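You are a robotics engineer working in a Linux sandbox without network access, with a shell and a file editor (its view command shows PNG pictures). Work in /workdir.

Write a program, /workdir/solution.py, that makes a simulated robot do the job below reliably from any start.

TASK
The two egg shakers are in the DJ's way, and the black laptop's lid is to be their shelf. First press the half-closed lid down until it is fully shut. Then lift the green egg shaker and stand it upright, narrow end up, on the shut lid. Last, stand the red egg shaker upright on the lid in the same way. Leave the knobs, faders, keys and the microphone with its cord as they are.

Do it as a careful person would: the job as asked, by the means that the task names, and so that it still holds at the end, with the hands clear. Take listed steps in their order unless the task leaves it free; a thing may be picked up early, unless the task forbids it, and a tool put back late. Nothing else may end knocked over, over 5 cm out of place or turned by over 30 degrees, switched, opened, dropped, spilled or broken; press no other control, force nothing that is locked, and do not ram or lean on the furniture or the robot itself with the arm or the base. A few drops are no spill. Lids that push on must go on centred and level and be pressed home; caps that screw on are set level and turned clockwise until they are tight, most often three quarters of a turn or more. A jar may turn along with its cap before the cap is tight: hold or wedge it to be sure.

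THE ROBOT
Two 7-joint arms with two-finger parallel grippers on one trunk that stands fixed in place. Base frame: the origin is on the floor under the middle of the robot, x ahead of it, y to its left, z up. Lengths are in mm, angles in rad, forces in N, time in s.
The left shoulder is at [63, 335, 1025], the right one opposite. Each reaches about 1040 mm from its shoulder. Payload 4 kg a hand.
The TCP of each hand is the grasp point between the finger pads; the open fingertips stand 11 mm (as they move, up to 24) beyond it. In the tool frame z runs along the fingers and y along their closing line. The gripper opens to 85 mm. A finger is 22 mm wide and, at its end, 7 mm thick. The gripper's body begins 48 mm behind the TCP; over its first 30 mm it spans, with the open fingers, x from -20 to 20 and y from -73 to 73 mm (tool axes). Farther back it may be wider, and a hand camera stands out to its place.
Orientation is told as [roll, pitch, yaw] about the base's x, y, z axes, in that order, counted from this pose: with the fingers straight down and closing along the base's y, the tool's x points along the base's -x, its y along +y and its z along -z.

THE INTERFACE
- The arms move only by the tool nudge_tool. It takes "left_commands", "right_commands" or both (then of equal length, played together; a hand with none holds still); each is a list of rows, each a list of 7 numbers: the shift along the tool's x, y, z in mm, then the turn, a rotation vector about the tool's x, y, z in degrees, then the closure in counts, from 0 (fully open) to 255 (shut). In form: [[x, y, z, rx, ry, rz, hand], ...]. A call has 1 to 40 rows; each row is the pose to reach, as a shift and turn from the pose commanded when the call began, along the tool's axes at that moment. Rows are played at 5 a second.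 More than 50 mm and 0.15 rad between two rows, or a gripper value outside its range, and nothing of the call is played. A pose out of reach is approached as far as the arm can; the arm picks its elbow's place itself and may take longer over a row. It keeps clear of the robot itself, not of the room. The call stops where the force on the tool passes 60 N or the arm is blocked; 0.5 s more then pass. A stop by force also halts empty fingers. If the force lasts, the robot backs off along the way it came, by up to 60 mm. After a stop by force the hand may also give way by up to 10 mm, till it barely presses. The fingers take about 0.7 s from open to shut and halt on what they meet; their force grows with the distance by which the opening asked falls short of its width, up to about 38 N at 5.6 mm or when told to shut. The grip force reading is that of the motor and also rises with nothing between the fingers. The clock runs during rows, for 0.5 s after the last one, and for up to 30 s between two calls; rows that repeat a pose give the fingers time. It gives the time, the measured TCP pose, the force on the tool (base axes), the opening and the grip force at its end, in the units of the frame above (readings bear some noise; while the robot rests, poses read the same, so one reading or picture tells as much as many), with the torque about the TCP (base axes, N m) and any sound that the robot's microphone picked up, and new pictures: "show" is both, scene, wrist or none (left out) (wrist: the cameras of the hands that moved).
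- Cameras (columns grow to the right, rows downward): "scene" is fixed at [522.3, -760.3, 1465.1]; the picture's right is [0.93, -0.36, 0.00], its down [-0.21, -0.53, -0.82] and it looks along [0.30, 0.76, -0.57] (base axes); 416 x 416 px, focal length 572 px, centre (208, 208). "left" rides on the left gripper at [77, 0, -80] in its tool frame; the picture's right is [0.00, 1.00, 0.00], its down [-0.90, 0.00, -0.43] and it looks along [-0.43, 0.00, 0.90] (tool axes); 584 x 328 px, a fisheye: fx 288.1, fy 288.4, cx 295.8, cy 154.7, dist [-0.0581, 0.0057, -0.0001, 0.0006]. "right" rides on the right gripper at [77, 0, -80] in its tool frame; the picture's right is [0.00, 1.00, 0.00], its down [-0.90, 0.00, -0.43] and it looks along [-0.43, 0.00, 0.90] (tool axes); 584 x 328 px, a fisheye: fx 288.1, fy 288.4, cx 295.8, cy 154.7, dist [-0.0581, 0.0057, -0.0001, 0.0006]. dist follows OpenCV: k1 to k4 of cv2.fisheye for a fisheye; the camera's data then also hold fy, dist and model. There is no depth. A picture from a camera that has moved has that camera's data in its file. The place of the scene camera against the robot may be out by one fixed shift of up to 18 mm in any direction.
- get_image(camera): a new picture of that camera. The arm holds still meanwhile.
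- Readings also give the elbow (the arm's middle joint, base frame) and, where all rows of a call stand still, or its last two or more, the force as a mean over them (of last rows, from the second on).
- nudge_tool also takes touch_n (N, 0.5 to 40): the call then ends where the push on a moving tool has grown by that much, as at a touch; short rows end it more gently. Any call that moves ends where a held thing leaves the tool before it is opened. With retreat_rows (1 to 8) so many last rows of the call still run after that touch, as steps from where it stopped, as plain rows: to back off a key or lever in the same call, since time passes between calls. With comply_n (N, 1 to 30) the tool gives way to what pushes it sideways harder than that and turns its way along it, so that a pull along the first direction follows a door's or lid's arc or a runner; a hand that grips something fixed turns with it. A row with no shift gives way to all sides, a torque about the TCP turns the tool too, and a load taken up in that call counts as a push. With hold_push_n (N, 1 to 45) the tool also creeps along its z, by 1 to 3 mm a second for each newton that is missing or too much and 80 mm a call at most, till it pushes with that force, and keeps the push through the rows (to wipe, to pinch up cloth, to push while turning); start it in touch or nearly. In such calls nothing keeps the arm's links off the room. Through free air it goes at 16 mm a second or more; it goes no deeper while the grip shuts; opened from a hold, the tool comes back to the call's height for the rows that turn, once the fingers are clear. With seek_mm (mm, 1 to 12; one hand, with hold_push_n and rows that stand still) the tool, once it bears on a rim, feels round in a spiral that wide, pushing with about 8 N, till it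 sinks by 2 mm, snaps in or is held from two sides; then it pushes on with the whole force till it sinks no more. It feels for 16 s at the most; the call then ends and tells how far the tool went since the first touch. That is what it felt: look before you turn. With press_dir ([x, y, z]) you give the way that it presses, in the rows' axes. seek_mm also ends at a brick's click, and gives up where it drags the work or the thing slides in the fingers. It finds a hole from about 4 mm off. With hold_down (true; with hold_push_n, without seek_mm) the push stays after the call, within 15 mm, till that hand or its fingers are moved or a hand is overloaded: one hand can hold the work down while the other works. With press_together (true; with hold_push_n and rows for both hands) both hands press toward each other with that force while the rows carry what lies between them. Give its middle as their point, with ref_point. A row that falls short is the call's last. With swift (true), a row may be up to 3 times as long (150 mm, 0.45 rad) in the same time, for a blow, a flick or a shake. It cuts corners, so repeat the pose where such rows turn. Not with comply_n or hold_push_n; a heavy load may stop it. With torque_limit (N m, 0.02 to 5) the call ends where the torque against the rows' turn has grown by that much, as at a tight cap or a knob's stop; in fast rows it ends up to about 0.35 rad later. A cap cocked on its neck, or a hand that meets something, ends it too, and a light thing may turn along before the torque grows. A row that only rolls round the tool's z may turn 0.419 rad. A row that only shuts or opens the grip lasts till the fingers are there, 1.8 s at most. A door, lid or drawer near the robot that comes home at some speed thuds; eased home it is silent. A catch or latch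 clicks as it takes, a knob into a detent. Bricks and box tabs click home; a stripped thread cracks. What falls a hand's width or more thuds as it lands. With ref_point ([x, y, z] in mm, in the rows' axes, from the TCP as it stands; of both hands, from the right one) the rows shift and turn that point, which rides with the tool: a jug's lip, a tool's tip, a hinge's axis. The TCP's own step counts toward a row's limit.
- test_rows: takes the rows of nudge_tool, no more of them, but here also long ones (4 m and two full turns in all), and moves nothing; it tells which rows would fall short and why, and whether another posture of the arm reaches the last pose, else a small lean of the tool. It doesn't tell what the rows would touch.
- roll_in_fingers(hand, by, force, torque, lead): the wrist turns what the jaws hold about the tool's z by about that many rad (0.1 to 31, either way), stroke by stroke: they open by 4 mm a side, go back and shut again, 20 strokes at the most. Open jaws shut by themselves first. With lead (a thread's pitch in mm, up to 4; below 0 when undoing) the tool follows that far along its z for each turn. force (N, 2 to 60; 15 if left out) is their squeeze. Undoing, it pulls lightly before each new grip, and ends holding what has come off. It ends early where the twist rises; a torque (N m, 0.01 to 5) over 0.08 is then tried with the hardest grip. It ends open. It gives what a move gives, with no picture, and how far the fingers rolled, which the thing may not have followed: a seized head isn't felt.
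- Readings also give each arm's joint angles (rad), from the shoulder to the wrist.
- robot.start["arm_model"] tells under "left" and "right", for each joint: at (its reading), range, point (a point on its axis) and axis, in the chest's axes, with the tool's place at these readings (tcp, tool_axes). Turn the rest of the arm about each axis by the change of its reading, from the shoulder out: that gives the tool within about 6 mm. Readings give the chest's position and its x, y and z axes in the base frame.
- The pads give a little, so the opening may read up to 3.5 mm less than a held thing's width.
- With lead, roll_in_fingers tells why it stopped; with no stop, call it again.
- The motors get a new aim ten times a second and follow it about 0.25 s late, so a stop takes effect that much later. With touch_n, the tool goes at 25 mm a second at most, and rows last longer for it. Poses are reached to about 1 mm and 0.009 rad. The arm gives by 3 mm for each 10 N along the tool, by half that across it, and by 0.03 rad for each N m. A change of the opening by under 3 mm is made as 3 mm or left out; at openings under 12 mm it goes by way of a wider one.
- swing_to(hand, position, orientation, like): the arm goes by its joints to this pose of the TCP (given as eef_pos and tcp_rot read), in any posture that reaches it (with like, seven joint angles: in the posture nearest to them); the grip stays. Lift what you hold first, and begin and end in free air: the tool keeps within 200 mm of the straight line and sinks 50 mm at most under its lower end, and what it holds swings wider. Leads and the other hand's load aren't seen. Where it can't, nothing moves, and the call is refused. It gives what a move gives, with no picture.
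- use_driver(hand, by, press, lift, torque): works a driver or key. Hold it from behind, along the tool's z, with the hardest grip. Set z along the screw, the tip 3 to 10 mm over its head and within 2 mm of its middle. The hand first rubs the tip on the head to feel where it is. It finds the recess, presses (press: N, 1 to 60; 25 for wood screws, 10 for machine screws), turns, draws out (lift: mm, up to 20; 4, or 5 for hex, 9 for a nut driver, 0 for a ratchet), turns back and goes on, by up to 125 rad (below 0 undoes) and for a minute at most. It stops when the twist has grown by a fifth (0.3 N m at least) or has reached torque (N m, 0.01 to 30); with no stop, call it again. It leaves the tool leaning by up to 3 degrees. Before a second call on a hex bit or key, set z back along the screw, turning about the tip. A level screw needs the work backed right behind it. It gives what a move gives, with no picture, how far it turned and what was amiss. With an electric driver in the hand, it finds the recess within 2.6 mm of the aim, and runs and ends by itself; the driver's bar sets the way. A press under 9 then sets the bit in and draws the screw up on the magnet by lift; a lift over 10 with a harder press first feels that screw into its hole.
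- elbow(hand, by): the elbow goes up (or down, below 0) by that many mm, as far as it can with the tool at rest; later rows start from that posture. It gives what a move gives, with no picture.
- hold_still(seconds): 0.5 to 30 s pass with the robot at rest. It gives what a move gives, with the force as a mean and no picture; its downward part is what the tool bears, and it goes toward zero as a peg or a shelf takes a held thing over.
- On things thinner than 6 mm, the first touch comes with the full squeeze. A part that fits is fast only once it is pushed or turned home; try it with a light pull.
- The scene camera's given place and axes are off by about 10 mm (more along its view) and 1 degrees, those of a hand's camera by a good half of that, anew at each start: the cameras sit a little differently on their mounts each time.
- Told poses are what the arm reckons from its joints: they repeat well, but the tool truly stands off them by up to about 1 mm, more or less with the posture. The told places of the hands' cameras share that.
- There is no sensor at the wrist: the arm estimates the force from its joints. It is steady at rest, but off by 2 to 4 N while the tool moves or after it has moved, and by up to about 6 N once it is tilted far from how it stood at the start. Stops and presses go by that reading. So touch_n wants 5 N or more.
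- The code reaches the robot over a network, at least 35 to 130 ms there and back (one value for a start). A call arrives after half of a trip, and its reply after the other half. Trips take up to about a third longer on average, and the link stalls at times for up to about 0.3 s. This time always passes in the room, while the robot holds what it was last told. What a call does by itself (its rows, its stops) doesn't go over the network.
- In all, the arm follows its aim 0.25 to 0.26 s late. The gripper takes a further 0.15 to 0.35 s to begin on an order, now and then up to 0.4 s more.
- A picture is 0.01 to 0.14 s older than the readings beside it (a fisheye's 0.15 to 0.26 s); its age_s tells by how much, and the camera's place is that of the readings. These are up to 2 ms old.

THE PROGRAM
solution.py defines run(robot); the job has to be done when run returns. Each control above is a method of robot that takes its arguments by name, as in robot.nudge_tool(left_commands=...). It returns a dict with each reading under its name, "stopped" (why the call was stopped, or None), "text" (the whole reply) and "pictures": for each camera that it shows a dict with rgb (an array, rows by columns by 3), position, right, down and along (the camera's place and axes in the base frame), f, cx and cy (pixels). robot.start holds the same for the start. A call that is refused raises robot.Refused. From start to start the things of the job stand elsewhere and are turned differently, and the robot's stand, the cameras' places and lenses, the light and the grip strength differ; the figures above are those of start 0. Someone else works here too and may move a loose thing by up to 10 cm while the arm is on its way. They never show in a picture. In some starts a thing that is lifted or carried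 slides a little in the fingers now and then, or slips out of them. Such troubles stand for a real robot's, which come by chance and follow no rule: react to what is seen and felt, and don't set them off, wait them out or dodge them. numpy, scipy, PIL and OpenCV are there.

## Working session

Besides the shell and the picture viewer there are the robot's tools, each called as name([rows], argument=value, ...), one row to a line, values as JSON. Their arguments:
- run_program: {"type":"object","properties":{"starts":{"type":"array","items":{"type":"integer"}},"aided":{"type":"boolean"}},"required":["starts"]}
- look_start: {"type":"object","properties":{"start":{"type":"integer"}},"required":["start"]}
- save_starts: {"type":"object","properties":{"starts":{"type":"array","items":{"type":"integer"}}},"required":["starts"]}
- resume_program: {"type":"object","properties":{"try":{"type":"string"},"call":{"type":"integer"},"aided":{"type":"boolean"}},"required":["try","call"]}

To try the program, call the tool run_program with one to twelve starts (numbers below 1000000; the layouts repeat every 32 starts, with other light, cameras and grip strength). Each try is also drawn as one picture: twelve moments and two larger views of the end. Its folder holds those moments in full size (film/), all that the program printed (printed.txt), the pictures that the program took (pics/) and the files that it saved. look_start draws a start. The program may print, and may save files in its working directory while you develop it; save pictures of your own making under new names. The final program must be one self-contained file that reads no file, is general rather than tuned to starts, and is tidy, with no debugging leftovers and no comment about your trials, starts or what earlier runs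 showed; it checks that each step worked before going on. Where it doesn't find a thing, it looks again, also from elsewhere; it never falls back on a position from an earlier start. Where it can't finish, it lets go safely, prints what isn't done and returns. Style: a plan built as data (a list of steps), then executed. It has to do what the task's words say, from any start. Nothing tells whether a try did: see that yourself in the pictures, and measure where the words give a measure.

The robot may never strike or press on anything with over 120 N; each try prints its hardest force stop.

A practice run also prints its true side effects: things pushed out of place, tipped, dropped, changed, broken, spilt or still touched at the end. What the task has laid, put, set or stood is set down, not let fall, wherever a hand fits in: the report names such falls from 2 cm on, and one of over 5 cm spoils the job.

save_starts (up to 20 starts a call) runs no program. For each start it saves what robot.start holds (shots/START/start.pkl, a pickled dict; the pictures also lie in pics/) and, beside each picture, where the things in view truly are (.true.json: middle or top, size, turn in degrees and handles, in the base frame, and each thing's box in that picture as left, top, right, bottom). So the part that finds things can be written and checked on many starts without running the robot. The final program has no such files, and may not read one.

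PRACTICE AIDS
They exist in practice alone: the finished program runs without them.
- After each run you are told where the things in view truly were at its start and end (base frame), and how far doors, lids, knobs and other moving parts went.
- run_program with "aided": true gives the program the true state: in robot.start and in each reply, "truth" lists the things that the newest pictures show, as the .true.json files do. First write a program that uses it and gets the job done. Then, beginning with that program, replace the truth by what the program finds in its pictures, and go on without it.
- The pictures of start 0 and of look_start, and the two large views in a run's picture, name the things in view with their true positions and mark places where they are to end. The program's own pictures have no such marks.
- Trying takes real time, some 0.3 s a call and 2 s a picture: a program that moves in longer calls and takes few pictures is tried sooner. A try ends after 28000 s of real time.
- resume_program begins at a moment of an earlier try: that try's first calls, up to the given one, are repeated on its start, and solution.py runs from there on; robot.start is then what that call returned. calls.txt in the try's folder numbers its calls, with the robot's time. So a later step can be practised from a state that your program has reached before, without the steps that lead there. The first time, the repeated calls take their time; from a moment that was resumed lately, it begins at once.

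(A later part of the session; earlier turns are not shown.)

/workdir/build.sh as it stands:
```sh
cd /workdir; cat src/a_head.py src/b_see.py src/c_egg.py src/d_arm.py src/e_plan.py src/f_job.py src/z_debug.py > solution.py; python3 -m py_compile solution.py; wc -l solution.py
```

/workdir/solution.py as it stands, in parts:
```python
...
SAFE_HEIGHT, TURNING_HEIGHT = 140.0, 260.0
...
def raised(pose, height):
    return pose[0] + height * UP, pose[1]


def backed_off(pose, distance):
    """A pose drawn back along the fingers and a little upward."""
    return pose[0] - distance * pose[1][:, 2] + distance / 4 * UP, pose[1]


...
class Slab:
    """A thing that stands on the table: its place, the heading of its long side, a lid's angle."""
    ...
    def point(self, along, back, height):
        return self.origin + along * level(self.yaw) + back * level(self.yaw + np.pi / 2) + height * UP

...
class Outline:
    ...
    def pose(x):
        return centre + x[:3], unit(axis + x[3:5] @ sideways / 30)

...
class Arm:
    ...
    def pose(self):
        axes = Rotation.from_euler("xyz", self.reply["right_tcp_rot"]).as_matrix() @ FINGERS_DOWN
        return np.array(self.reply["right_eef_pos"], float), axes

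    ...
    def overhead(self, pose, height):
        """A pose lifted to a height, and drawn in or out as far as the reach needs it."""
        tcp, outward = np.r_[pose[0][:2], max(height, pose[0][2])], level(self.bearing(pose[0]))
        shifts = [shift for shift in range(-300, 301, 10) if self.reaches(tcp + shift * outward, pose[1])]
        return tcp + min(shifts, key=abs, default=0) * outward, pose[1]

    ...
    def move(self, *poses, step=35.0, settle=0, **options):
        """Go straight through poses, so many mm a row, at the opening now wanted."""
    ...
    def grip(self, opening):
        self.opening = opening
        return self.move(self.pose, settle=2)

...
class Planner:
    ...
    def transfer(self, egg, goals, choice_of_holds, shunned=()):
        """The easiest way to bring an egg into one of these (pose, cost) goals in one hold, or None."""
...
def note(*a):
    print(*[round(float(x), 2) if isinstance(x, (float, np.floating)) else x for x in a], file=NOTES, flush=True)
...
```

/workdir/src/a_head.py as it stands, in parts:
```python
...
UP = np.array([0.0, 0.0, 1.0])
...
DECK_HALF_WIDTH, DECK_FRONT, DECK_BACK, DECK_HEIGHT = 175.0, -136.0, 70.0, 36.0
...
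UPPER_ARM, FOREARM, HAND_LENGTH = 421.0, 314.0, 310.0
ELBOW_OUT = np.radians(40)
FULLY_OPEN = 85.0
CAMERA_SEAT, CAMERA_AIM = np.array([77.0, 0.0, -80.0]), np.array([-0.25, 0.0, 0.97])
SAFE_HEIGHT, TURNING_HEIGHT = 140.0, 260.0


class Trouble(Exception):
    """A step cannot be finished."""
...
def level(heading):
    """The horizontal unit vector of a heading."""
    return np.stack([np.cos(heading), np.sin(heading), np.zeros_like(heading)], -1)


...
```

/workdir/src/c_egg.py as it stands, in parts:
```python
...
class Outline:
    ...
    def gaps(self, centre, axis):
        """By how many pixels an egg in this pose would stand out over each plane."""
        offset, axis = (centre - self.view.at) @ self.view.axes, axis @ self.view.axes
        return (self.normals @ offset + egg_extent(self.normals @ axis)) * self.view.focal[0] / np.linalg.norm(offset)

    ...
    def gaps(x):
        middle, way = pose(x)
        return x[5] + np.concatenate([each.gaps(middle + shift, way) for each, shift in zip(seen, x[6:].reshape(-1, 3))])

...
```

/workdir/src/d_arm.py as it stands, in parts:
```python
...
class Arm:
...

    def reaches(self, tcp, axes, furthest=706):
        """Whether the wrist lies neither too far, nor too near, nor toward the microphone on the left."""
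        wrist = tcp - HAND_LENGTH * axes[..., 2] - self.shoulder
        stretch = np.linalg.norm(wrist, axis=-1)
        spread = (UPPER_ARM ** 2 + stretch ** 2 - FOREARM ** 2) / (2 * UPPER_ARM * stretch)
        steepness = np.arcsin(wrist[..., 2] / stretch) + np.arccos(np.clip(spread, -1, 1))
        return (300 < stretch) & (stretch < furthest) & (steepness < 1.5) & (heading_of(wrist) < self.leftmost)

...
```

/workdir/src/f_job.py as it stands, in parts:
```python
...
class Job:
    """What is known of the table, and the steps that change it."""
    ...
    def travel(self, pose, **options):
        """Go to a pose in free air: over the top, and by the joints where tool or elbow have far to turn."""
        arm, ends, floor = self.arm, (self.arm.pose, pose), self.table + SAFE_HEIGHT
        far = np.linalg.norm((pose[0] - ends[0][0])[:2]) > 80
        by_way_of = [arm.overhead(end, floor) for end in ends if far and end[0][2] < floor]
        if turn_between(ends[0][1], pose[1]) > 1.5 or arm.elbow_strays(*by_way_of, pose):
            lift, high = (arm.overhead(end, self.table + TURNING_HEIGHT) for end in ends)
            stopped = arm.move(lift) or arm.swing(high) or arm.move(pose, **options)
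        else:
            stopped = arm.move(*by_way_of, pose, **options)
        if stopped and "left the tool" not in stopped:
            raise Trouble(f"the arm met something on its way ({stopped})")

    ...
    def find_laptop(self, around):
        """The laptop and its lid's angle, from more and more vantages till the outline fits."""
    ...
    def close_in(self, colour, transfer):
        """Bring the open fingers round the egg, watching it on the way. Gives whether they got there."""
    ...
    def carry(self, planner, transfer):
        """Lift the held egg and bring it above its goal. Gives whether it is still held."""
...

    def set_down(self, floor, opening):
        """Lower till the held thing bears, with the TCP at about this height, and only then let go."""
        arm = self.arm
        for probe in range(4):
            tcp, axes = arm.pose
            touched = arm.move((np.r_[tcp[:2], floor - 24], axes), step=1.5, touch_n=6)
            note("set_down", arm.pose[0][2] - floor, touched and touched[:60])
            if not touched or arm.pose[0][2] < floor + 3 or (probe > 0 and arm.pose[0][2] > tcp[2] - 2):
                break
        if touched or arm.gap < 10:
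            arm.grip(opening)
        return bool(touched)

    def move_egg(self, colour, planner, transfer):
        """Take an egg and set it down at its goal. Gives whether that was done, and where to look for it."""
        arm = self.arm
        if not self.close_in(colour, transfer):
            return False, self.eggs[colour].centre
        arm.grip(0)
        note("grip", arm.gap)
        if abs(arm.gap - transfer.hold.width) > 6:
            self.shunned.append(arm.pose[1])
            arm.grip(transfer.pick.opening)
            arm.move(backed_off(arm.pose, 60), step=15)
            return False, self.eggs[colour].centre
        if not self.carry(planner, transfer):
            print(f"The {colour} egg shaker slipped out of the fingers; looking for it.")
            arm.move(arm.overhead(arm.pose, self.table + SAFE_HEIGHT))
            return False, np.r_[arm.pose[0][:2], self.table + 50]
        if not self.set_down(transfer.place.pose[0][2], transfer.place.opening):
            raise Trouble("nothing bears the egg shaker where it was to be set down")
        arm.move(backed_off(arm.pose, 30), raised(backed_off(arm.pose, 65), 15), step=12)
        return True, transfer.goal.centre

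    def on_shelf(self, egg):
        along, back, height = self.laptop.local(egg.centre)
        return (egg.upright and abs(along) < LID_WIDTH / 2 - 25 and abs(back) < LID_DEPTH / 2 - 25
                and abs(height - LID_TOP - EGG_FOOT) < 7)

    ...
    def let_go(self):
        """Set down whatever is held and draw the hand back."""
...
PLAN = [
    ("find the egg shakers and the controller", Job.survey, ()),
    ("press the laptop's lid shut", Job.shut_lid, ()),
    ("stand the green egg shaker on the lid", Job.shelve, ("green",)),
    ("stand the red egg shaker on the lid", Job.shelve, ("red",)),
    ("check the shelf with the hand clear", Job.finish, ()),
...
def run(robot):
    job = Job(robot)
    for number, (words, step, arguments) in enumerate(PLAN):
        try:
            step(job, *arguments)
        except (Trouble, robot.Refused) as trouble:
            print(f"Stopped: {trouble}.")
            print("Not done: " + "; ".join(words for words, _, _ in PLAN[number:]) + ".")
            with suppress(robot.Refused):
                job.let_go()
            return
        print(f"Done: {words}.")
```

```bash
cd /workdir; cat src/c_egg.py
```

```text
# ---------------------------------------------------------------- the egg shakers

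@dataclass
class Egg:
    centre: np.ndarray
    axis: np.ndarray
    misfit: float = 0.0
    seen: Sequence = ()

    @property
    def upright(self):
        return lean_of(self.axis) < np.radians(8)


def egg_extent(cosine):
    """How far an egg reaches from its centre in directions with this cosine to its axis."""
    sine = np.sqrt(np.maximum(1 - cosine ** 2, 0))
    return (np.multiply.outer(cosine, EGG_PROFILE[:, 0]) + np.multiply.outer(sine, EGG_PROFILE[:, 1])).max(-1)


class Outline:
    """The planes through a camera that graze one coloured patch where nothing hides its edge."""

    def __init__(self, view, pixels):
        rays = view.local_rays(pixels)
        self.view, self.ray = view, unit(rays.mean(0))
        right = unit(np.cross([0, 1, 0], self.ray))
        ways = level(np.linspace(0, 2 * np.pi, 48, endpoint=False))[:, :2] @ [right, np.cross(self.ray, right)]
        extents = (rays / (rays @ self.ray)[:, None]) @ ways.T
        normals = ways - (extents.max(0) + 0.2 / view.focal[0])[:, None] * self.ray
        grazed = pixels[extents.argmax(0)]
        free = view.clear(grazed[:, None] + [(0, 0), (3, 0), (-3, 0), (0, 3), (0, -3)]).all(1)
        self.normals = (normals / np.linalg.norm(normals, axis=1, keepdims=True))[free]
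        self.rough = view.at + view.axes @ self.ray * 22.0 / np.sin(np.arctan(extents.max(0).mean()))

    def gaps(self, centre, axis):
        """By how many pixels an egg in this pose would stand out over each plane."""
        offset, axis = (centre - self.view.at) @ self.view.axes, axis @ self.view.axes
        return (self.normals @ offset + egg_extent(self.normals @ axis)) * self.view.focal[0] / np.linalg.norm(offset)

    def misses(self, point):
        return np.linalg.norm(np.cross(point - self.view.at, self.view.axes @ self.ray))


def outlines(view, colour):
    """The outlines of all round patches of an egg's colour."""
    red, green, blue = np.moveaxis(cv2.GaussianBlur(view.rgb, (0, 0), 0.7).astype(np.float32), -1, 0)
    if colour == "green":
        chroma, least = green - np.maximum(red, blue) - 0.5 * np.maximum(red - blue, 0), 0.14
    else:
        chroma, least = red - np.maximum(green, blue) - 1.5 * np.maximum(green - blue, 0), 0.3
    mask = (chroma > least * (np.maximum.reduce([red, green, blue]) + 15)) & (chroma > 10)
    mask = cv2.morphologyEx(mask.astype(np.uint8), cv2.MORPH_OPEN, np.ones((3, 3), np.uint8))
    _, labels, boxes, _ = cv2.connectedComponentsWithStats(mask)
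    square, disc = np.ones((7, 7), np.uint8), cv2.getStructuringElement(cv2.MORPH_ELLIPSE, (13, 13))
    found = []
    for label, (x, y, width, height, area) in enumerate(boxes):
        if label == 0 or area < 50:
            continue
        box = np.s_[max(y - 8, 0):y + height + 8, max(x - 8, 0):x + width + 8]
        patch = labels[box] == label
        tint = chroma[box] * cv2.dilate(patch.astype(np.uint8), square)
        full = np.maximum(cv2.dilate(tint, square), 0.5 * np.median(tint[patch]))
        fine = cv2.resize(tint / full, None, fx=4, fy=4, interpolation=cv2.INTER_CUBIC) > 0.5
        fine = cv2.morphologyEx(fine.astype(np.uint8), cv2.MORPH_OPEN, disc)
        contours = cv2.findContours(fine, cv2.RETR_EXTERNAL, cv2.CHAIN_APPROX_NONE)[0]
        contour = max(contours, key=cv2.contourArea, default=None)
        if contour is None or cv2.contourArea(contour) <= 0.75 * cv2.contourArea(cv2.convexHull(contour)):
            continue
        outline = Outline(view, (contour[:, 0] + 0.5) / 4 - 0.5 + [box[1].start, box[0].start])
        if len(outline.normals) >= 24:
            found.append(outline)
    return found


def fit_egg(seen, centre, axis, turning=False):
    """The egg pose near this one that fills the outlines best.

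    Beside the pose, the fit allows for blur that swells all outlines and for a small shift of each view.
    """
    sideways = np.linalg.svd([axis])[2][1:] * turning
    stiffness = np.r_[0, 0, 0, 0.01, 0.01, 3, np.full(3 * len(seen), 2.5)]

    def pose(x):
        return centre + x[:3], unit(axis + x[3:5] @ sideways / 30)

    def gaps(x):
        middle, way = pose(x)
        return x[5] + np.concatenate([each.gaps(middle + shift, way) for each, shift in zip(seen, x[6:].reshape(-1, 3))])

    best = least_squares(lambda x: np.r_[gaps(x), stiffness * x], np.zeros(len(stiffness)), loss="soft_l1", max_nfev=30)
    return Egg(*pose(best.x), np.mean(abs(gaps(best.x))), seen)


def find_egg(views, colour, near, radius, axis=None):
    """The egg that these views agree on within a radius of a place, or None. A given axis is kept."""
    patches, choices = [outlines(view, colour) for view in views], []
    for seed in (outline for each in patches for outline in each):
        if np.linalg.norm(seed.rough - near) < radius and not any(seed in choice.seen for choice in choices):
            nearest = [min(each, key=lambda outline: outline.misses(seed.rough)) for each in patches if each]
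            seen = [outline for outline in nearest if outline.misses(seed.rough) < 40]
            egg = fit_egg(seen, seed.rough, UP if axis is None else axis)
            if axis is None:
                fits = [fit_egg(seen, egg.centre, way, True) for way in [UP, *level(np.arange(6) * np.pi / 3)]]
                fits = [fit for fit in fits if lean_of(fit.axis) < 2.5 and 1.4 * fit.misfit + 0.1 < egg.misfit]
                egg = min(fits, key=lambda fit: fit.misfit, default=egg)
            choices.append(egg)
    choices = [egg for egg in choices if egg.misfit < 1.2]
    return min(choices, key=lambda egg: (egg.misfit + 0.5) / len(egg.seen), default=None)


def egg_shift(view, colour, egg):
    """How far one picture shows an egg from where it is thought to be, or None if it doesn't show it."""
    outline = min(outlines(view, colour), key=lambda each: each.misses(egg.centre), default=None)
    if outline is None or outline.misses(egg.centre) > 130:
        return None
    seen, sight = fit_egg([outline], outline.rough, egg.axis), unit(egg.centre - view.at)
    shift = seen.centre - egg.centre
    # Glare eats into an outline, whose size then tells little about the distance.
    return shift if seen.misfit < 0.7 else shift - (shift @ sight) * sight


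def find_pair(views, shoulder):
    """A green and a red egg that stand side by side within the arm's reach, or None."""
    def standing(colour):
        eggs = [fit_egg([outline], outline.rough, UP) for view in views for outline in outlines(view, colour)]
        return [egg for egg in eggs if egg.misfit < 1.0 and np.linalg.norm(egg.centre - shoulder) < 1050]

    pairs = [(green, red) for green, red in product(standing("green"), standing("red"))
             if abs(np.linalg.norm(green.centre - red.centre) - 2 * WHEEL_OFFSET) < 130
             and abs(green.centre[2] - red.centre[2]) < 70]
    return min(pairs, key=lambda pair: pair[0].misfit + pair[1].misfit, default=None)


def refine_mount(views, mount, eggs):
    """The camera seat near this one at which the views agree best on where the standing eggs are."""
    def fingertips(seat):
        for view in views:
            view.remount(seat)
        tcp, tool, _ = views[0].hand
        return (tcp + 10 * tool[:, 2] - views[0].at) @ views[0].axes

    def errors(x):
        drift = np.r_[(fingertips(x[:6]) - tips) / [0.2, 0.25, 0.8], (x[3:6] - mount[3:]) / 0.005]
        centres = x[6:].reshape(-1, 3)
        return np.concatenate([drift] + [each.gaps(c, UP) for egg, c in zip(eggs, centres) for each in egg.seen])

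    tips = fingertips(mount)
    first = np.concatenate([mount] + [egg.centre for egg in eggs])
    best = least_squares(errors, first, loss="soft_l1", f_scale=0.7, x_scale="jac")
    seat = best.x[:6] if np.mean(abs(best.fun)) < 0.8 else mount
    fingertips(seat)
    return seat
```

```bash
cd /workdir; python3 - <<'E'
p='src/f_job.py'; s=open(p).read()
old=s[s.index("    def set_down(self"):s.index("    def move_egg(self")]
new='''    def set_down(self, floor, opening):
        """Lower till the held thing bears, with the TCP at about this height, and only then let go."""
        arm = self.arm
        for probe in range(4):
            tcp, axes = arm.pose
            touched = arm.move((np.r_[tcp[:2], floor - 24], axes), step=1.5, touch_n=6)
            note("set_down", arm.pose[0][2] - floor, touched and touched[:60])
            height = arm.pose[0][2]
            if not touched or SLIPPED in touched or height < floor + 3 or (probe > 0 and height > tcp[2] - 2):
                break
        if touched or arm.gap < 10:
            arm.grip(opening)
        return bool(touched)

'''
s=s.replace(old,new)
s=s.replace('''            raise Trouble("nothing bears the egg shaker where it was to be set down")
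''','''            print(f"Nothing bears the {colour} egg shaker there; putting it down and looking for the laptop.")
            self.let_go()
            laptop = self.find_laptop(self.laptop)
            self.laptop = Slab(laptop.origin, laptop.yaw)
            return False, transfer.goal.centre
''')
s=s.replace('''"left the tool" not in stopped''','''SLIPPED not in stopped''')
open(p,'w').write(s)
p='src/a_head.py'; s=open(p).read()
s=s.replace('''SAFE_HEIGHT, TURNING_HEIGHT = 140.0, 260.0
''','''SAFE_HEIGHT, TURNING_HEIGHT = 140.0, 260.0
SLIPPED = "left the tool"  # how a move tells that the held thing is gone
''')
open(p,'w').write(s)
E
sh build.sh
cat >> solution.py <<'E'
_shut = Job.shut_lid
def _shifted(self):
    _shut(self); self.laptop = Slab(self.laptop.point(0, -95, 0), self.laptop.yaw)
PLAN[1] = (PLAN[1][0], _shifted, ())
E
```

```text
1102 solution.py
```

run_program(starts=[54,56])

```text
start 54: the program ran to its end; ended at 151 s after 93 calls; force stops 0; side effects: none; picture: runs/018_start54/film.png
truly, at the start (base frame, mm): laptop lid middle [994.0, -46.0, 884.0], turned to 29.3 degrees (shut 0.0, open 116.0); egg shaker middle [649.0, -151.0, 879.0], turned -135.0 degrees; laptop middle [983.0, -54.0, 810.0], turned -56.0 degrees; egg shaker middle [832.0, -317.0, 879.0], turned 118.0 degrees; microphone yoke middle [404.0, 12.0, 1234.0], turned to 0.0 degrees (shut -60.0, open 60.0); broadcast microphone middle [372.0, -11.0, 1203.0], turned to -0.0 degrees (shut -40.0, open 30.0); microphone boom arm middle [486.0, 159.0, 1334.0], turned to -0.0 degrees (shut -22.0, open 25.0); mixer monitor fader middle [645.0, 84.0, 873.0], slid to -0.0 (shut 0.0, open 60.0); mixer echo return fader middle [661.0, 68.0, 873.0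], slid to -0.0 (shut 0.0, open 60.0); mixer channel five fader middle [639.0, 170.0, 880.0], slid to 57.0 (shut 0.0, open 60.0); mixer channel four fader middle [619.0, 190.0, 880.0], slid to 57.0 (shut 0.0, open 60.0); mixer channel six fader middle [659.0, 150.0, 880.0], slid to 57.0 (shut 0.0, open 60.0); mixer channel three fader middle [599.0, 210.0, 880.0], slid to 57.0 (shut 0.0, open 60.0); mixer channel two fader middle [576.0, 228.0, 879.0], slid to 54.0 (shut 0.0, open 60.0); mixer channel five pan knob middle [667.0, 198.0, 886.0], turned to 135.0 degrees (shut 0.0, open 270.0); mixer channel four pan knob middle [647.0, 218.0, 886.0], turned to 135.0 degrees (shut 0.0, open 270.0)
truly, at the end (base frame, mm): laptop lid middle [981.0, -55.0, 826.0], turned to -0.0 degrees (shut 0.0, open 116.0); egg shaker middle [865.0, 14.0, 857.0], turned -140.0 degrees; laptop middle [983.0, -54.0, 810.0], turned -56.0 degrees; egg shaker middle [956.0, -118.0, 857.0], turned 133.0 degrees; microphone yoke middle [404.0, 12.0, 1234.0], turned to 0.0 degrees (shut -60.0, open 60.0); broadcast microphone middle [372.0, -11.0, 1203.0], turned to -0.0 degrees (shut -40.0, open 30.0); microphone boom arm middle [486.0, 159.0, 1334.0], turned to -0.0 degrees (shut -22.0, open 25.0); controller left gain knob middle [741.0, -171.0, 846.0], turned to 135.0 degrees (shut 0.0, open 270.0); controller browse knob middle [767.0, -199.0, 845.0], turned to 0.0 degrees (shut 0.0, open 270.0); controller right gain knob middle [795.0, -225.0, 846.0], turned to 135.0 degrees (shut 0.0, open 270.0); controller left treble knob middle [724.0, -189.0, 846.0], turned to 135.0 degrees (shut 0.0, open 270.0); controller master knob middle [746.0, -221.0, 846.0], turned to 135.0 degrees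 (shut 0.0, open 270.0); controller right treble knob middle [778.0, -242.0, 846.0], turned to 135.0 degrees (shut 0.0, open 270.0); controller left bass knob middle [706.0, -207.0, 846.0], turned to 135.0 degrees (shut 0.0, open 270.0); controller cord middle [787.0, -152.0, 807.0]; drumstick middle [723.0, -86.0, 807.0], turned 134.0 degrees
truly, parts that move: laptop lid turns from 0 (shut) to 116 (open) degrees: 29.3 at the start, -0 to 29.3 on the way, -0 at the end; microphone yoke turns from -60 (shut) to 60 (open) degrees: 0 at the start, 0 to 0 on the way, 0 at the end; broadcast microphone turns from -40 (shut) to 30 (open) degrees: -0 at the start, -0 to -0 on the way, -0 at the end; microphone boom arm turns from -22 (shut) to 25 (open) degrees: -0 at the start, -0 to -0 on the way, -0 at the end; mixer monitor fader slides from 0 (shut) to 60 (open) mm: -0 at the start, -0 to -0 on the way, -0 at the end; mixer echo return fader slides from 0 (shut) to 60 (open) mm: -0 at the start, -0 to -0 on the way, -0 at the end; mixer channel five fader slides from 0 (shut) to 60 (open) mm: 57 at the start, 57 to 57 on the way, 57 at the end; mixer channel four fader slides from 0 (shut) to 60 (open) mm: 57 at the start, 57 to 57 on the way, 57 at the end
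Done: find the egg shakers and the controller.
Done: press the laptop's lid shut.
Nothing bears the green egg shaker there; putting it down and looking for the laptop.
Done: stand the green egg shaker on the lid.
Done: stand the red egg shaker on the lid.
Done: check the shelf with the hand clear.

start 56: the program ran to its end; ended at 71 s after 40 calls; force stops 0; side effects: none; picture: runs/018_start56/film.png
truly, at the start (base frame, mm): laptop lid middle [913.0, -52.0, 885.0], turned to 30.0 degrees (shut 0.0, open 116.0); egg shaker middle [672.0, -136.0, 879.0], turned -127.0 degrees; laptop middle [902.0, -62.0, 810.0], turned -45.0 degrees; egg shaker middle [817.0, -317.0, 879.0], turned -135.0 degrees; broadcast microphone middle [372.0, -11.0, 1203.0], turned to -0.0 degrees (shut -40.0, open 30.0); microphone boom arm middle [486.0, 159.0, 1334.0], turned to -0.0 degrees (shut -22.0, open 25.0); microphone yoke middle [404.0, 12.0, 1234.0], turned to 0.0 degrees (shut -60.0, open 60.0); mixer channel one fader middle [558.0, 250.0, 880.0], slid to 57.0 (shut 0.0, open 60.0); mixer channel one pan knob middle [587.0, 278.0, 886.0], turned to 135.0 degrees (shut 0.0, open 270.0); mixer channel one echo knob middle [603.0, 294.0, 889.0], turned to 0.0 degrees (shut 0.0, open 270.0); mixer channel two fader middle [577.0, 228.0, 879.0], slid to 54.0 (shut 0.0, open 60.0); mixer channel one monitor knob middle [619.0, 310.0, 892.0], turned to 0.0 degrees (shut 0.0, open 270.0); mixer channel two pan knob middle [607.0, 258.0, 886.0], turned to 135.0 degrees (shut 0.0, open 270.0); mixer channel one bass knob middle [635.0, 326.0, 895.0], turned to 135.0 degrees (shut 0.0, open 270.0); mixer channel two echo knob middle [623.0, 274.0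, 889.0], turned to 0.0 degrees (shut 0.0, open 270.0); controller left play key middle [538.0, -207.0, 837.0], slid to -0.0 (shut 0.0, open 2.0)
truly, at the end (base frame, mm): laptop lid middle [901.0, -64.0, 826.0], turned to -0.0 degrees (shut 0.0, open 116.0); egg shaker middle [739.0, -116.0, 840.0], turned -128.0 degrees; laptop middle [902.0, -62.0, 810.0], turned -45.0 degrees; egg shaker middle [816.0, -317.0, 879.0], turned -134.0 degrees; controller left filter knob middle [686.0, -227.0, 846.0], turned to 135.0 degrees (shut 0.0, open 270.0); left jog wheel middle [646.0, -154.0, 844.0], turned to 0.6 degrees (shut 0.0, open 360.0); controller left bass knob middle [704.0, -209.0, 846.0], turned to 135.0 degrees (shut 0.0, open 270.0); controller left treble knob middle [721.0, -191.0, 846.0], turned to 135.0 degrees (shut 0.0, open 270.0); controller left tempo slider middle [619.0, -251.0, 843.0], slid to 20.0 (shut 0.0, open 40.0); controller left channel fader middle [684.0, -256.0, 843.0], slid to 40.0 (shut 0.0, open 40.0); controller left pad four middle [605.0, -234.0, 837.0], slid to -0.0 (shut 0.0, open 2.0); controller left pad three middle [589.0, -218.0, 837.0], slid to -0.0 (shut 0.0, open 2.0); controller left gain knob middle [738.0, -173.0, 846.0], turned to 135.0 degrees (shut 0.0, open 270.0); controller left pad two middle [573.0, -203.0, 837.0], slid to -0.0 (shut 0.0, open 2.0); controller master knob middle [743.0, -223.0, 846.0], turned to 135.0 degrees (shut 0.0, open 270.0); controller load key middle [727.0, -240.0, 837.0], slid to -0.0 (shut 0.0, open 2.0)
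truly, parts that move: laptop lid turns from 0 (shut) to 116 (open) degrees: 30 at the start, -0 to 30 on the way, -0 at the end; broadcast microphone turns from -40 (shut) to 30 (open) degrees: -0 at the start, -0 to -0 on the way, -0 at the end; microphone boom arm turns from -22 (shut) to 25 (open) degrees: -0 at the start, -0 to -0 on the way, -0 at the end; microphone yoke turns from -60 (shut) to 60 (open) degrees: 0 at the start, 0 to 0 on the way, 0 at the end; mixer channel one fader slides from 0 (shut) to 60 (open) mm: 57 at the start, 57 to 57 on the way, 57 at the end; mixer channel one pan knob turns from 0 (shut) to 270 (open) degrees: 135 at the start, 135 to 135 on the way, 135 at the end; mixer channel one echo knob turns from 0 (shut) to 270 (open) degrees: 0 at the start, 0 to 0 on the way, 0 at the end; mixer channel two fader slides from 0 (shut) to 60 (open) mm: 54 at the start, 54 to 54 on the way, 54 at the end
Done: find the egg shakers and the controller.
Done: press the laptop's lid shut.
Stopped: the fingers cannot get at the green egg shaker.
Not done: stand the green egg shaker on the lid; stand the red egg shaker on the lid; check the shelf with the hand clear.
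```

```bash
cd /workdir; tail -22 runs/018_start56/notes.txt | cut -c1-200
```

```text
   #21 nudge 42.6 [ 781. -176. 1044.] gap 85.1 sw 62 [-0.44  1.   -1.28  1.07  0.79  0.93  0.23] 
laptop Slab(origin=array([894.7 , -62.07, 799.24]), yaw=np.float64(-0.771986867035493), angle=np.float64(0.057424442367977)) 0.38
plan green 25.0 0.0 85.0 [ 742.06 -112.98  856.24] [0. 0. 1.] 0.11
   #23 nudge 46.0 [ 638. -149.  963.] gap 85.1 sw 37 [-0.28  0.7  -0.99  1.55  0.87  0.84 -0.6 ] 
close_in 70 [ 1.47  1.79 -2.21]
   #25 nudge 47.2 [ 650. -143.  932.] gap 85.1 sw 37 [-0.24  0.75 -0.93  1.55  0.91  0.79 -0.63] 
close_in 45 [2.33 1.6  0.65]
   #27 nudge 48.2 [ 651. -145.  936.] gap 85.1 sw 37 [-0.24  0.75 -0.93  1.55  0.91  0.8  -0.62] 
close_in 45 [2.21 0.79 0.08]
   #29 nudge 51.4 [ 668. -137.  883.] gap 85.1 sw 35 [-0.17  0.83 -0.83  1.54  0.98  0.71 -0.68] 
close_in 0 [3.04 2.41 0.71]
   #31 nudge 53.5 [ 668. -137.  883.] gap 40.7 sw 35 [-0.17  0.83 -0.83  1.54  0.98  0.71 -0.68] 
grip 40.7
   #32 nudge 54.6 [ 668. -137.  913.] gap 40.7 sw 37 [-0.19  0.81 -0.89  1.51  0.95  0.78 -0.64] 
   #33 nudge 56.4 [ 738. -114.  887.] gap 40.7 sw 40 [-0.09  0.97 -0.85  1.24  0.94  0.83 -0.53] 
   #34 nudge 63.1 [ 739. -113.  846.] gap 40.7 sw 40 [-0.08  1.02 -0.81  1.28  1.01  0.76 -0.59] stopped in row 31 (right hand): the force on the tool changed by as much as was asked; the
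set_down -15.73 stopped in row 31 (right hand): the force on the tool change
   #35 nudge 64.9 [ 739. -110.  847.] gap 62.3 sw 40 [-0.08  1.02 -0.82  1.28  1.01  0.76 -0.58] 
   #36 nudge 67.2 [ 712. -124.  936.] gap 63.2 sw 41 [-0.15  0.87 -0.92  1.3   0.91  0.89 -0.53] 
   #37 nudge 68.4 [ 685. -131.  968.] gap 85.1 sw 42 [-0.11  0.85 -0.94  1.16  0.79  1.15 -0.46] 
   #39 nudge 70.5 [ 654. -198.  951.] gap 85.1 sw 50 [-0.74  0.9  -1.21  1.8   0.98  0.35 -0.07] 
inspect green [ 736.84 -115.41  843.96] [-0.21 -0.16  0.96] 0.45 2
```

```bash
cd /workdir; python3 - <<'E'
p='src/f_job.py'; s=open(p).read()
old=s[s.index("    def set_down(self"):s.index("    def on_shelf(self")]
new='''    def set_down(self, floor, opening):
        """Lower till the held thing bears, let go and draw back. It stays held if the TCP sinks well under floor."""
        arm = self.arm
        for probe in range(4):
            tcp, axes = arm.pose
            touched = arm.move((np.r_[tcp[:2], floor - 24], axes), step=1.5, touch_n=6)
            note("set_down", arm.pose[0][2] - floor, touched and touched[:60])
            height = arm.pose[0][2]
            if not touched or SLIPPED in touched or height < floor + 3 or (probe > 0 and height > tcp[2] - 2):
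                break
        if arm.gap > 10 and not (touched and height > floor - 11):
            return False
        arm.grip(opening)
        arm.move(backed_off(arm.pose, 30), raised(backed_off(arm.pose, 65), 15), step=12)
        return True

    def put_back(self, pose, opening):
        self.arm.move(raised(self.arm.pose, 80), step=15)
        self.travel(raised(pose, 26), step=18)
        if not self.set_down(pose[0][2], opening):
            raise Trouble("nothing bears the egg shaker where it was taken")

    def move_egg(self, colour, planner, transfer):
        """Take an egg and set it down at its goal. Gives whether that was done, and where to look for it."""
        arm, origin = self.arm, self.eggs[colour].centre
        if not self.close_in(colour, transfer):
            return False, origin
        arm.grip(0)
        note("grip", arm.gap)
        taken_at = arm.pose
        if abs(arm.gap - transfer.hold.width) > 6:
            self.shunned.append(taken_at[1])
            arm.grip(transfer.pick.opening)
            arm.move(backed_off(arm.pose, 60), step=15)
            return False, origin
        if not self.carry(planner, transfer):
            print(f"The {colour} egg shaker slipped out of the fingers; looking for it.")
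            arm.move(arm.overhead(arm.pose, self.table + SAFE_HEIGHT))
            return False, np.r_[arm.pose[0][:2], self.table + 50]
        if not self.set_down(transfer.place.pose[0][2], transfer.place.opening):
            print(f"Nothing bears the {colour} egg shaker there; putting it back and looking for the laptop.")
            self.put_back(taken_at, transfer.pick.opening)
            laptop = self.find_laptop(self.laptop)
            self.laptop = Slab(laptop.origin, laptop.yaw)
            return False, origin
        return True, transfer.goal.centre

'''
s=s.replace(old,new)
open(p,'w').write(s)
E
sh build.sh
cat >> solution.py <<'E'
_shut = Job.shut_lid
def _shifted(self):
    _shut(self); self.laptop = Slab(self.laptop.point(0, -95, 0), self.laptop.yaw)
PLAN[1] = (PLAN[1][0], _shifted, ())
E
```

```text
1110 solution.py
```

run_program(starts=[56,57])

```text
start 56: the program ran to its end; ended at 137 s after 87 calls; force stops 0; side effects: none; picture: runs/019_start56/film.png
truly, at the start (base frame, mm): laptop lid middle [913.0, -52.0, 885.0], turned to 30.0 degrees (shut 0.0, open 116.0); egg shaker middle [672.0, -136.0, 879.0], turned -127.0 degrees; laptop middle [902.0, -62.0, 810.0], turned -45.0 degrees; egg shaker middle [817.0, -317.0, 879.0], turned -135.0 degrees; broadcast microphone middle [372.0, -11.0, 1203.0], turned to -0.0 degrees (shut -40.0, open 30.0); microphone boom arm middle [486.0, 159.0, 1334.0], turned to -0.0 degrees (shut -22.0, open 25.0); microphone yoke middle [404.0, 12.0, 1234.0], turned to 0.0 degrees (shut -60.0, open 60.0); mixer channel one fader middle [558.0, 250.0, 880.0], slid to 57.0 (shut 0.0, open 60.0); mixer channel one pan knob middle [587.0, 278.0, 886.0], turned to 135.0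 degrees (shut 0.0, open 270.0); mixer channel one echo knob middle [603.0, 294.0, 889.0], turned to 0.0 degrees (shut 0.0, open 270.0); mixer channel two fader middle [577.0, 228.0, 879.0], slid to 54.0 (shut 0.0, open 60.0); mixer channel one monitor knob middle [619.0, 310.0, 892.0], turned to 0.0 degrees (shut 0.0, open 270.0); mixer channel two pan knob middle [607.0, 258.0, 886.0], turned to 135.0 degrees (shut 0.0, open 270.0); mixer channel one bass knob middle [635.0, 326.0, 895.0], turned to 135.0 degrees (shut 0.0, open 270.0); mixer channel two echo knob middle [623.0, 274.0, 889.0], turned to 0.0 degrees (shut 0.0, open 270.0); controller left play key middle [538.0, -207.0, 837.0], slid to -0.0 (shut 0.0, open 2.0)
truly, at the end (base frame, mm): laptop lid middle [901.0, -64.0, 826.0], turned to -0.0 degrees (shut 0.0, open 116.0); egg shaker middle [799.0, -45.0, 857.0], turned -136.0 degrees; laptop middle [902.0, -62.0, 810.0], turned -45.0 degrees; egg shaker middle [883.0, -129.0, 857.0], turned -110.0 degrees; controller left gain knob middle [741.0, -172.0, 846.0], turned to 135.0 degrees (shut 0.0, open 270.0); controller left treble knob middle [723.0, -189.0, 846.0], turned to 135.0 degrees (shut 0.0, open 270.0); controller browse knob middle [767.0, -200.0, 845.0], turned to 0.0 degrees (shut 0.0, open 270.0); controller left bass knob middle [706.0, -207.0, 846.0], turned to 135.0 degrees (shut 0.0, open 270.0); controller master knob middle [746.0, -221.0, 846.0], turned to 135.0 degrees (shut 0.0, open 270.0); controller left filter knob middle [688.0, -225.0, 846.0], turned to 135.0 degrees (shut 0.0, open 270.0); left jog wheel middle [649.0, -151.0, 844.0], turned to 1.4 degrees (shut 0.0, open 360.0); controller right gain knob middle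 [795.0, -225.0, 846.0], turned to 135.0 degrees (shut 0.0, open 270.0); controller right treble knob middle [778.0, -243.0, 846.0], turned to 135.0 degrees (shut 0.0, open 270.0); controller load key middle [729.0, -238.0, 837.0], slid to -0.0 (shut 0.0, open 2.0); controller right bass knob middle [760.0, -260.0, 846.0], turned to 135.0 degrees (shut 0.0, open 270.0); controller left channel fader middle [686.0, -253.0, 843.0], slid to 40.0 (shut 0.0, open 40.0)
truly, parts that move: laptop lid turns from 0 (shut) to 116 (open) degrees: 30 at the start, -0 to 30 on the way, -0 at the end; broadcast microphone turns from -40 (shut) to 30 (open) degrees: -0 at the start, -0 to -0 on the way, -0 at the end; microphone boom arm turns from -22 (shut) to 25 (open) degrees: -0 at the start, -0 to -0 on the way, -0 at the end; microphone yoke turns from -60 (shut) to 60 (open) degrees: 0 at the start, 0 to 0 on the way, 0 at the end; mixer channel one fader slides from 0 (shut) to 60 (open) mm: 57 at the start, 57 to 57 on the way, 57 at the end; mixer channel one pan knob turns from 0 (shut) to 270 (open) degrees: 135 at the start, 135 to 135 on the way, 135 at the end; mixer channel one echo knob turns from 0 (shut) to 270 (open) degrees: 0 at the start, 0 to 0 on the way, 0 at the end; mixer channel two fader slides from 0 (shut) to 60 (open) mm: 54 at the start, 54 to 54 on the way, 54 at the end
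Done: find the egg shakers and the controller.
Done: press the laptop's lid shut.
Nothing bears the green egg shaker there; putting it back and looking for the laptop.
Done: stand the green egg shaker on the lid.
Done: stand the red egg shaker on the lid.
Done: check the shelf with the hand clear.

start 57: the program ran to its end; ended at 152 s after 87 calls; force stops 0; side effects: none; picture: runs/019_start57/film.png
truly, at the start (base frame, mm): laptop lid middle [948.0, -87.0, 885.0], turned to 30.0 degrees (shut 0.0, open 116.0); egg shaker middle [686.0, -205.0, 879.0], turned 103.0 degrees; laptop middle [938.0, -97.0, 810.0], turned -45.0 degrees; egg shaker middle [842.0, -368.0, 879.0], turned -5.0 degrees; broadcast microphone middle [407.0, -46.0, 1203.0], turned to -0.0 degrees (shut -40.0, open 30.0); microphone yoke middle [439.0, -23.0, 1234.0], turned to 0.0 degrees (shut -60.0, open 60.0); microphone boom arm middle [521.0, 124.0, 1334.0], turned to -0.0 degrees (shut -22.0, open 25.0); controller left play key middle [574.0, -242.0, 837.0], slid to -0.0 (shut 0.0, open 2.0); controller left cue key middle [593.0, -261.0, 837.0], slid to -0.0 (shut 0.0, open 2.0); controller left sync key middle [612.0, -280.0, 837.0], slid to -0.0 (shut 0.0, open 2.0); controller left pad one middle [595.0, -220.0, 837.0], slid to -0.0 (shut 0.0, open 2.0); controller left pad two middle [611.0, -235.0, 837.0], slid to -0.0 (shut 0.0, open 2.0); controller left pad three middle [627.0, -251.0, 837.0], slid to -0.0 (shut 0.0, open 2.0); controller left pad four middle [643.0, -266.0, 837.0], slid to -0.0 (shut 0.0, open 2.0); controller left tempo slider middle [656.0, -283.0, 843.0], slid to 20.0 (shut 0.0, open 40.0); mixer channel one fader middle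 [594.0, 215.0, 880.0], slid to 57.0 (shut 0.0, open 60.0)
truly, at the end (base frame, mm): laptop lid middle [936.0, -99.0, 826.0], turned to -0.0 degrees (shut 0.0, open 116.0); egg shaker middle [833.0, -83.0, 857.0], turned 113.0 degrees; laptop middle [938.0, -97.0, 810.0], turned -45.0 degrees; egg shaker middle [920.0, -166.0, 857.0], turned 1.0 degrees; broadcast microphone middle [407.0, -46.0, 1203.0], turned to -0.0 degrees (shut -40.0, open 30.0); microphone yoke middle [439.0, -23.0, 1234.0], turned to 0.0 degrees (shut -60.0, open 60.0); controller left gain knob middle [776.0, -207.0, 846.0], turned to 135.0 degrees (shut 0.0, open 270.0); controller left treble knob middle [759.0, -225.0, 846.0], turned to 135.0 degrees (shut 0.0, open 270.0); controller browse knob middle [802.0, -235.0, 845.0], turned to 0.0 degrees (shut 0.0, open 270.0); controller left bass knob middle [741.0, -242.0, 846.0], turned to 135.0 degrees (shut 0.0, open 270.0); controller master knob middle [781.0, -256.0, 846.0], turned to 135.0 degrees (shut 0.0, open 270.0); left jog wheel middle [684.0, -186.0, 844.0], turned to 0.1 degrees (shut 0.0, open 360.0); controller left filter knob middle [724.0, -260.0, 846.0], turned to 135.0 degrees (shut 0.0, open 270.0); controller right gain knob middle [831.0, -260.0, 846.0], turned to 135.0 degrees (shut 0.0, open 270.0); controller right treble knob middle [813.0, -278.0, 846.0], turned to 135.0 degrees (shut 0.0, open 270.0); controller load key middle [764.0, -273.0, 837.0], slid to -0.0 (shut 0.0, open 2.0)
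truly, parts that move: laptop lid turns from 0 (shut) to 116 (open) degrees: 30 at the start, -0 to 30 on the way, -0 at the end; broadcast microphone turns from -40 (shut) to 30 (open) degrees: -0 at the start, -0 to -0 on the way, -0 at the end; microphone yoke turns from -60 (shut) to 60 (open) degrees: 0 at the start, 0 to 0 on the way, 0 at the end; microphone boom arm turns from -22 (shut) to 25 (open) degrees: -0 at the start, -0 to -0 on the way, -0 at the end; controller left play key slides from 0 (shut) to 2 (open) mm: -0 at the start, -0 to -0 on the way, -0 at the end; controller left cue key slides from 0 (shut) to 2 (open) mm: -0 at the start, -0 to -0 on the way, -0 at the end; controller left sync key slides from 0 (shut) to 2 (open) mm: -0 at the start, -0 to -0 on the way, -0 at the end; controller left pad one slides from 0 (shut) to 2 (open) mm: -0 at the start, -0 to -0 on the way, -0 at the end
Done: find the egg shakers and the controller.
Done: press the laptop's lid shut.
Nothing bears the green egg shaker there; putting it back and looking for the laptop.
Done: stand the green egg shaker on the lid.
Done: stand the red egg shaker on the lid.
Done: check the shelf with the hand clear.
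```

```bash
cd /workdir; python3 - <<'E'
p='src/f_job.py'; s=open(p).read()
s=s.replace("except (Trouble, robot.Refused) as trouble:","except (Trouble, robot.Refused, ValueError) as trouble:")
open(p,'w').write(s)
E
cat > final.sh <<'E'
cd /workdir; cat src/a_head.py src/b_see.py src/c_egg.py src/d_arm.py src/e_plan.py src/f_job.py | grep -v '^ *note(' > solution.py; python3 -m py_compile solution.py; wc -l solution.py
E
sh final.sh; awk 'length>120{print FILENAME": "FNR": "length": "$0}' solution.py; python3 -m pyflakes solution.py 2>&1 | head; python3 -m pycodestyle --max-line-length=120 solution.py 2>&1 | head; grep -n -i -E "note|debug|pickle|open\(|start [0-9]|trial|truth" solution.py
python3 - <<'E'
import ast,re
src=open('/workdir/solution.py').read(); t=ast.parse(src)
names=[]
for n in ast.walk(t):
    if isinstance(n,(ast.FunctionDef,ast.ClassDef)): names.append(n.name)
    if isinstance(n,(ast.Import,ast.ImportFrom)): names+= [a.asname or a.name for a in n.names]
for n in t.body:
    if isinstance(n,ast.Assign):
        for x in ast.walk(n.targets[0]):
            if isinstance(x,ast.Name): names.append(x.id)
print([n for n in set(names) if len(re.findall(r'\b'+n+r'\b',src))<2])
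E
```

```text
1061 solution.py
solution.py: 402: 121:         return x[5] + np.concatenate([each.gaps(middle + shift, way) for each, shift in zip(seen, x[6:].reshape(-1, 3))])
solution.py: 693: 121:         fit = self.arm.reaches(tcp + 25 * UP, axes, 722) & self.arm.reaches(tcp - 60 * axes[..., 2] + 15 * UP, axes, 722)
solution.py: 845: 124:         places += [self.deck.point(along, back, DECK_HEIGHT) for along, back in ((0, 40), (-100, 60), (100, 60), (0, -120))]
solution.py: 953: 126:         aside, ahead = (np.r_[(arm.shoulder + radius * level(bearing - 0.12))[:2], self.table + 295] for radius in (420, 560))
python3.13: No module named pyflakes
python3.13: No module named pycodestyle
['run', '__call__']
```

```bash
cd /workdir; python3 - <<'E'
def rep(p,a,b):
    s=open(p).read(); assert s.count(a)==1,(p,a); open(p,'w').write(s.replace(a,b))
rep('src/c_egg.py','''        middle, way = pose(x)
        return x[5] + np.concatenate([each.gaps(middle + shift, way) for each, shift in zip(seen, x[6:].reshape(-1, 3))])
''','''        (middle, way), shifts = pose(x), x[6:].reshape(-1, 3)
        return x[5] + np.concatenate([each.gaps(middle + shift, way) for each, shift in zip(seen, shifts)])
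''')
rep('src/e_plan.py','''        fit = self.arm.reaches(tcp + 25 * UP, axes, 722) & self.arm.reaches(tcp - 60 * axes[..., 2] + 15 * UP, axes, 722)
        fit &= axes[:, 2, 2] < -0.25
''','''        fit = axes[:, 2, 2] < -0.25
        for place in (tcp + 25 * UP, tcp - 60 * axes[..., 2] + 15 * UP):
            fit &= self.arm.reaches(place, axes, FULL_STRETCH)
''')
rep('src/d_arm.py','furthest=706','furthest=EASY_STRETCH')
rep('src/a_head.py','ELBOW_OUT = np.radians(40)\n','EASY_STRETCH, FULL_STRETCH = 706.0, 722.0  # from the shoulder to the wrist\nELBOW_OUT = np.radians(40)\n')
rep('src/f_job.py','''        places += [self.deck.point(along, back, DECK_HEIGHT) for along, back in ((0, 40), (-100, 60), (100, 60), (0, -120))]
''','''        places += [self.deck.point(*spot, DECK_HEIGHT) for spot in ((0, 40), (-100, 60), (100, 60), (0, -120))]
''')
rep('src/f_job.py','''        aside, ahead = (np.r_[(arm.shoulder + radius * level(bearing - 0.12))[:2], self.table + 295] for radius in (420, 560))
''','''        over_shoulder = np.r_[arm.shoulder[:2], self.table + 295]
        aside, ahead = (over_shoulder + radius * level(bearing - 0.12) for radius in (420, 560))
''')
E
sh final.sh; awk 'length>120{print FILENAME": "FNR": "length}' solution.py; cp solution.py final_v1.py
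```

```text
1064 solution.py
```

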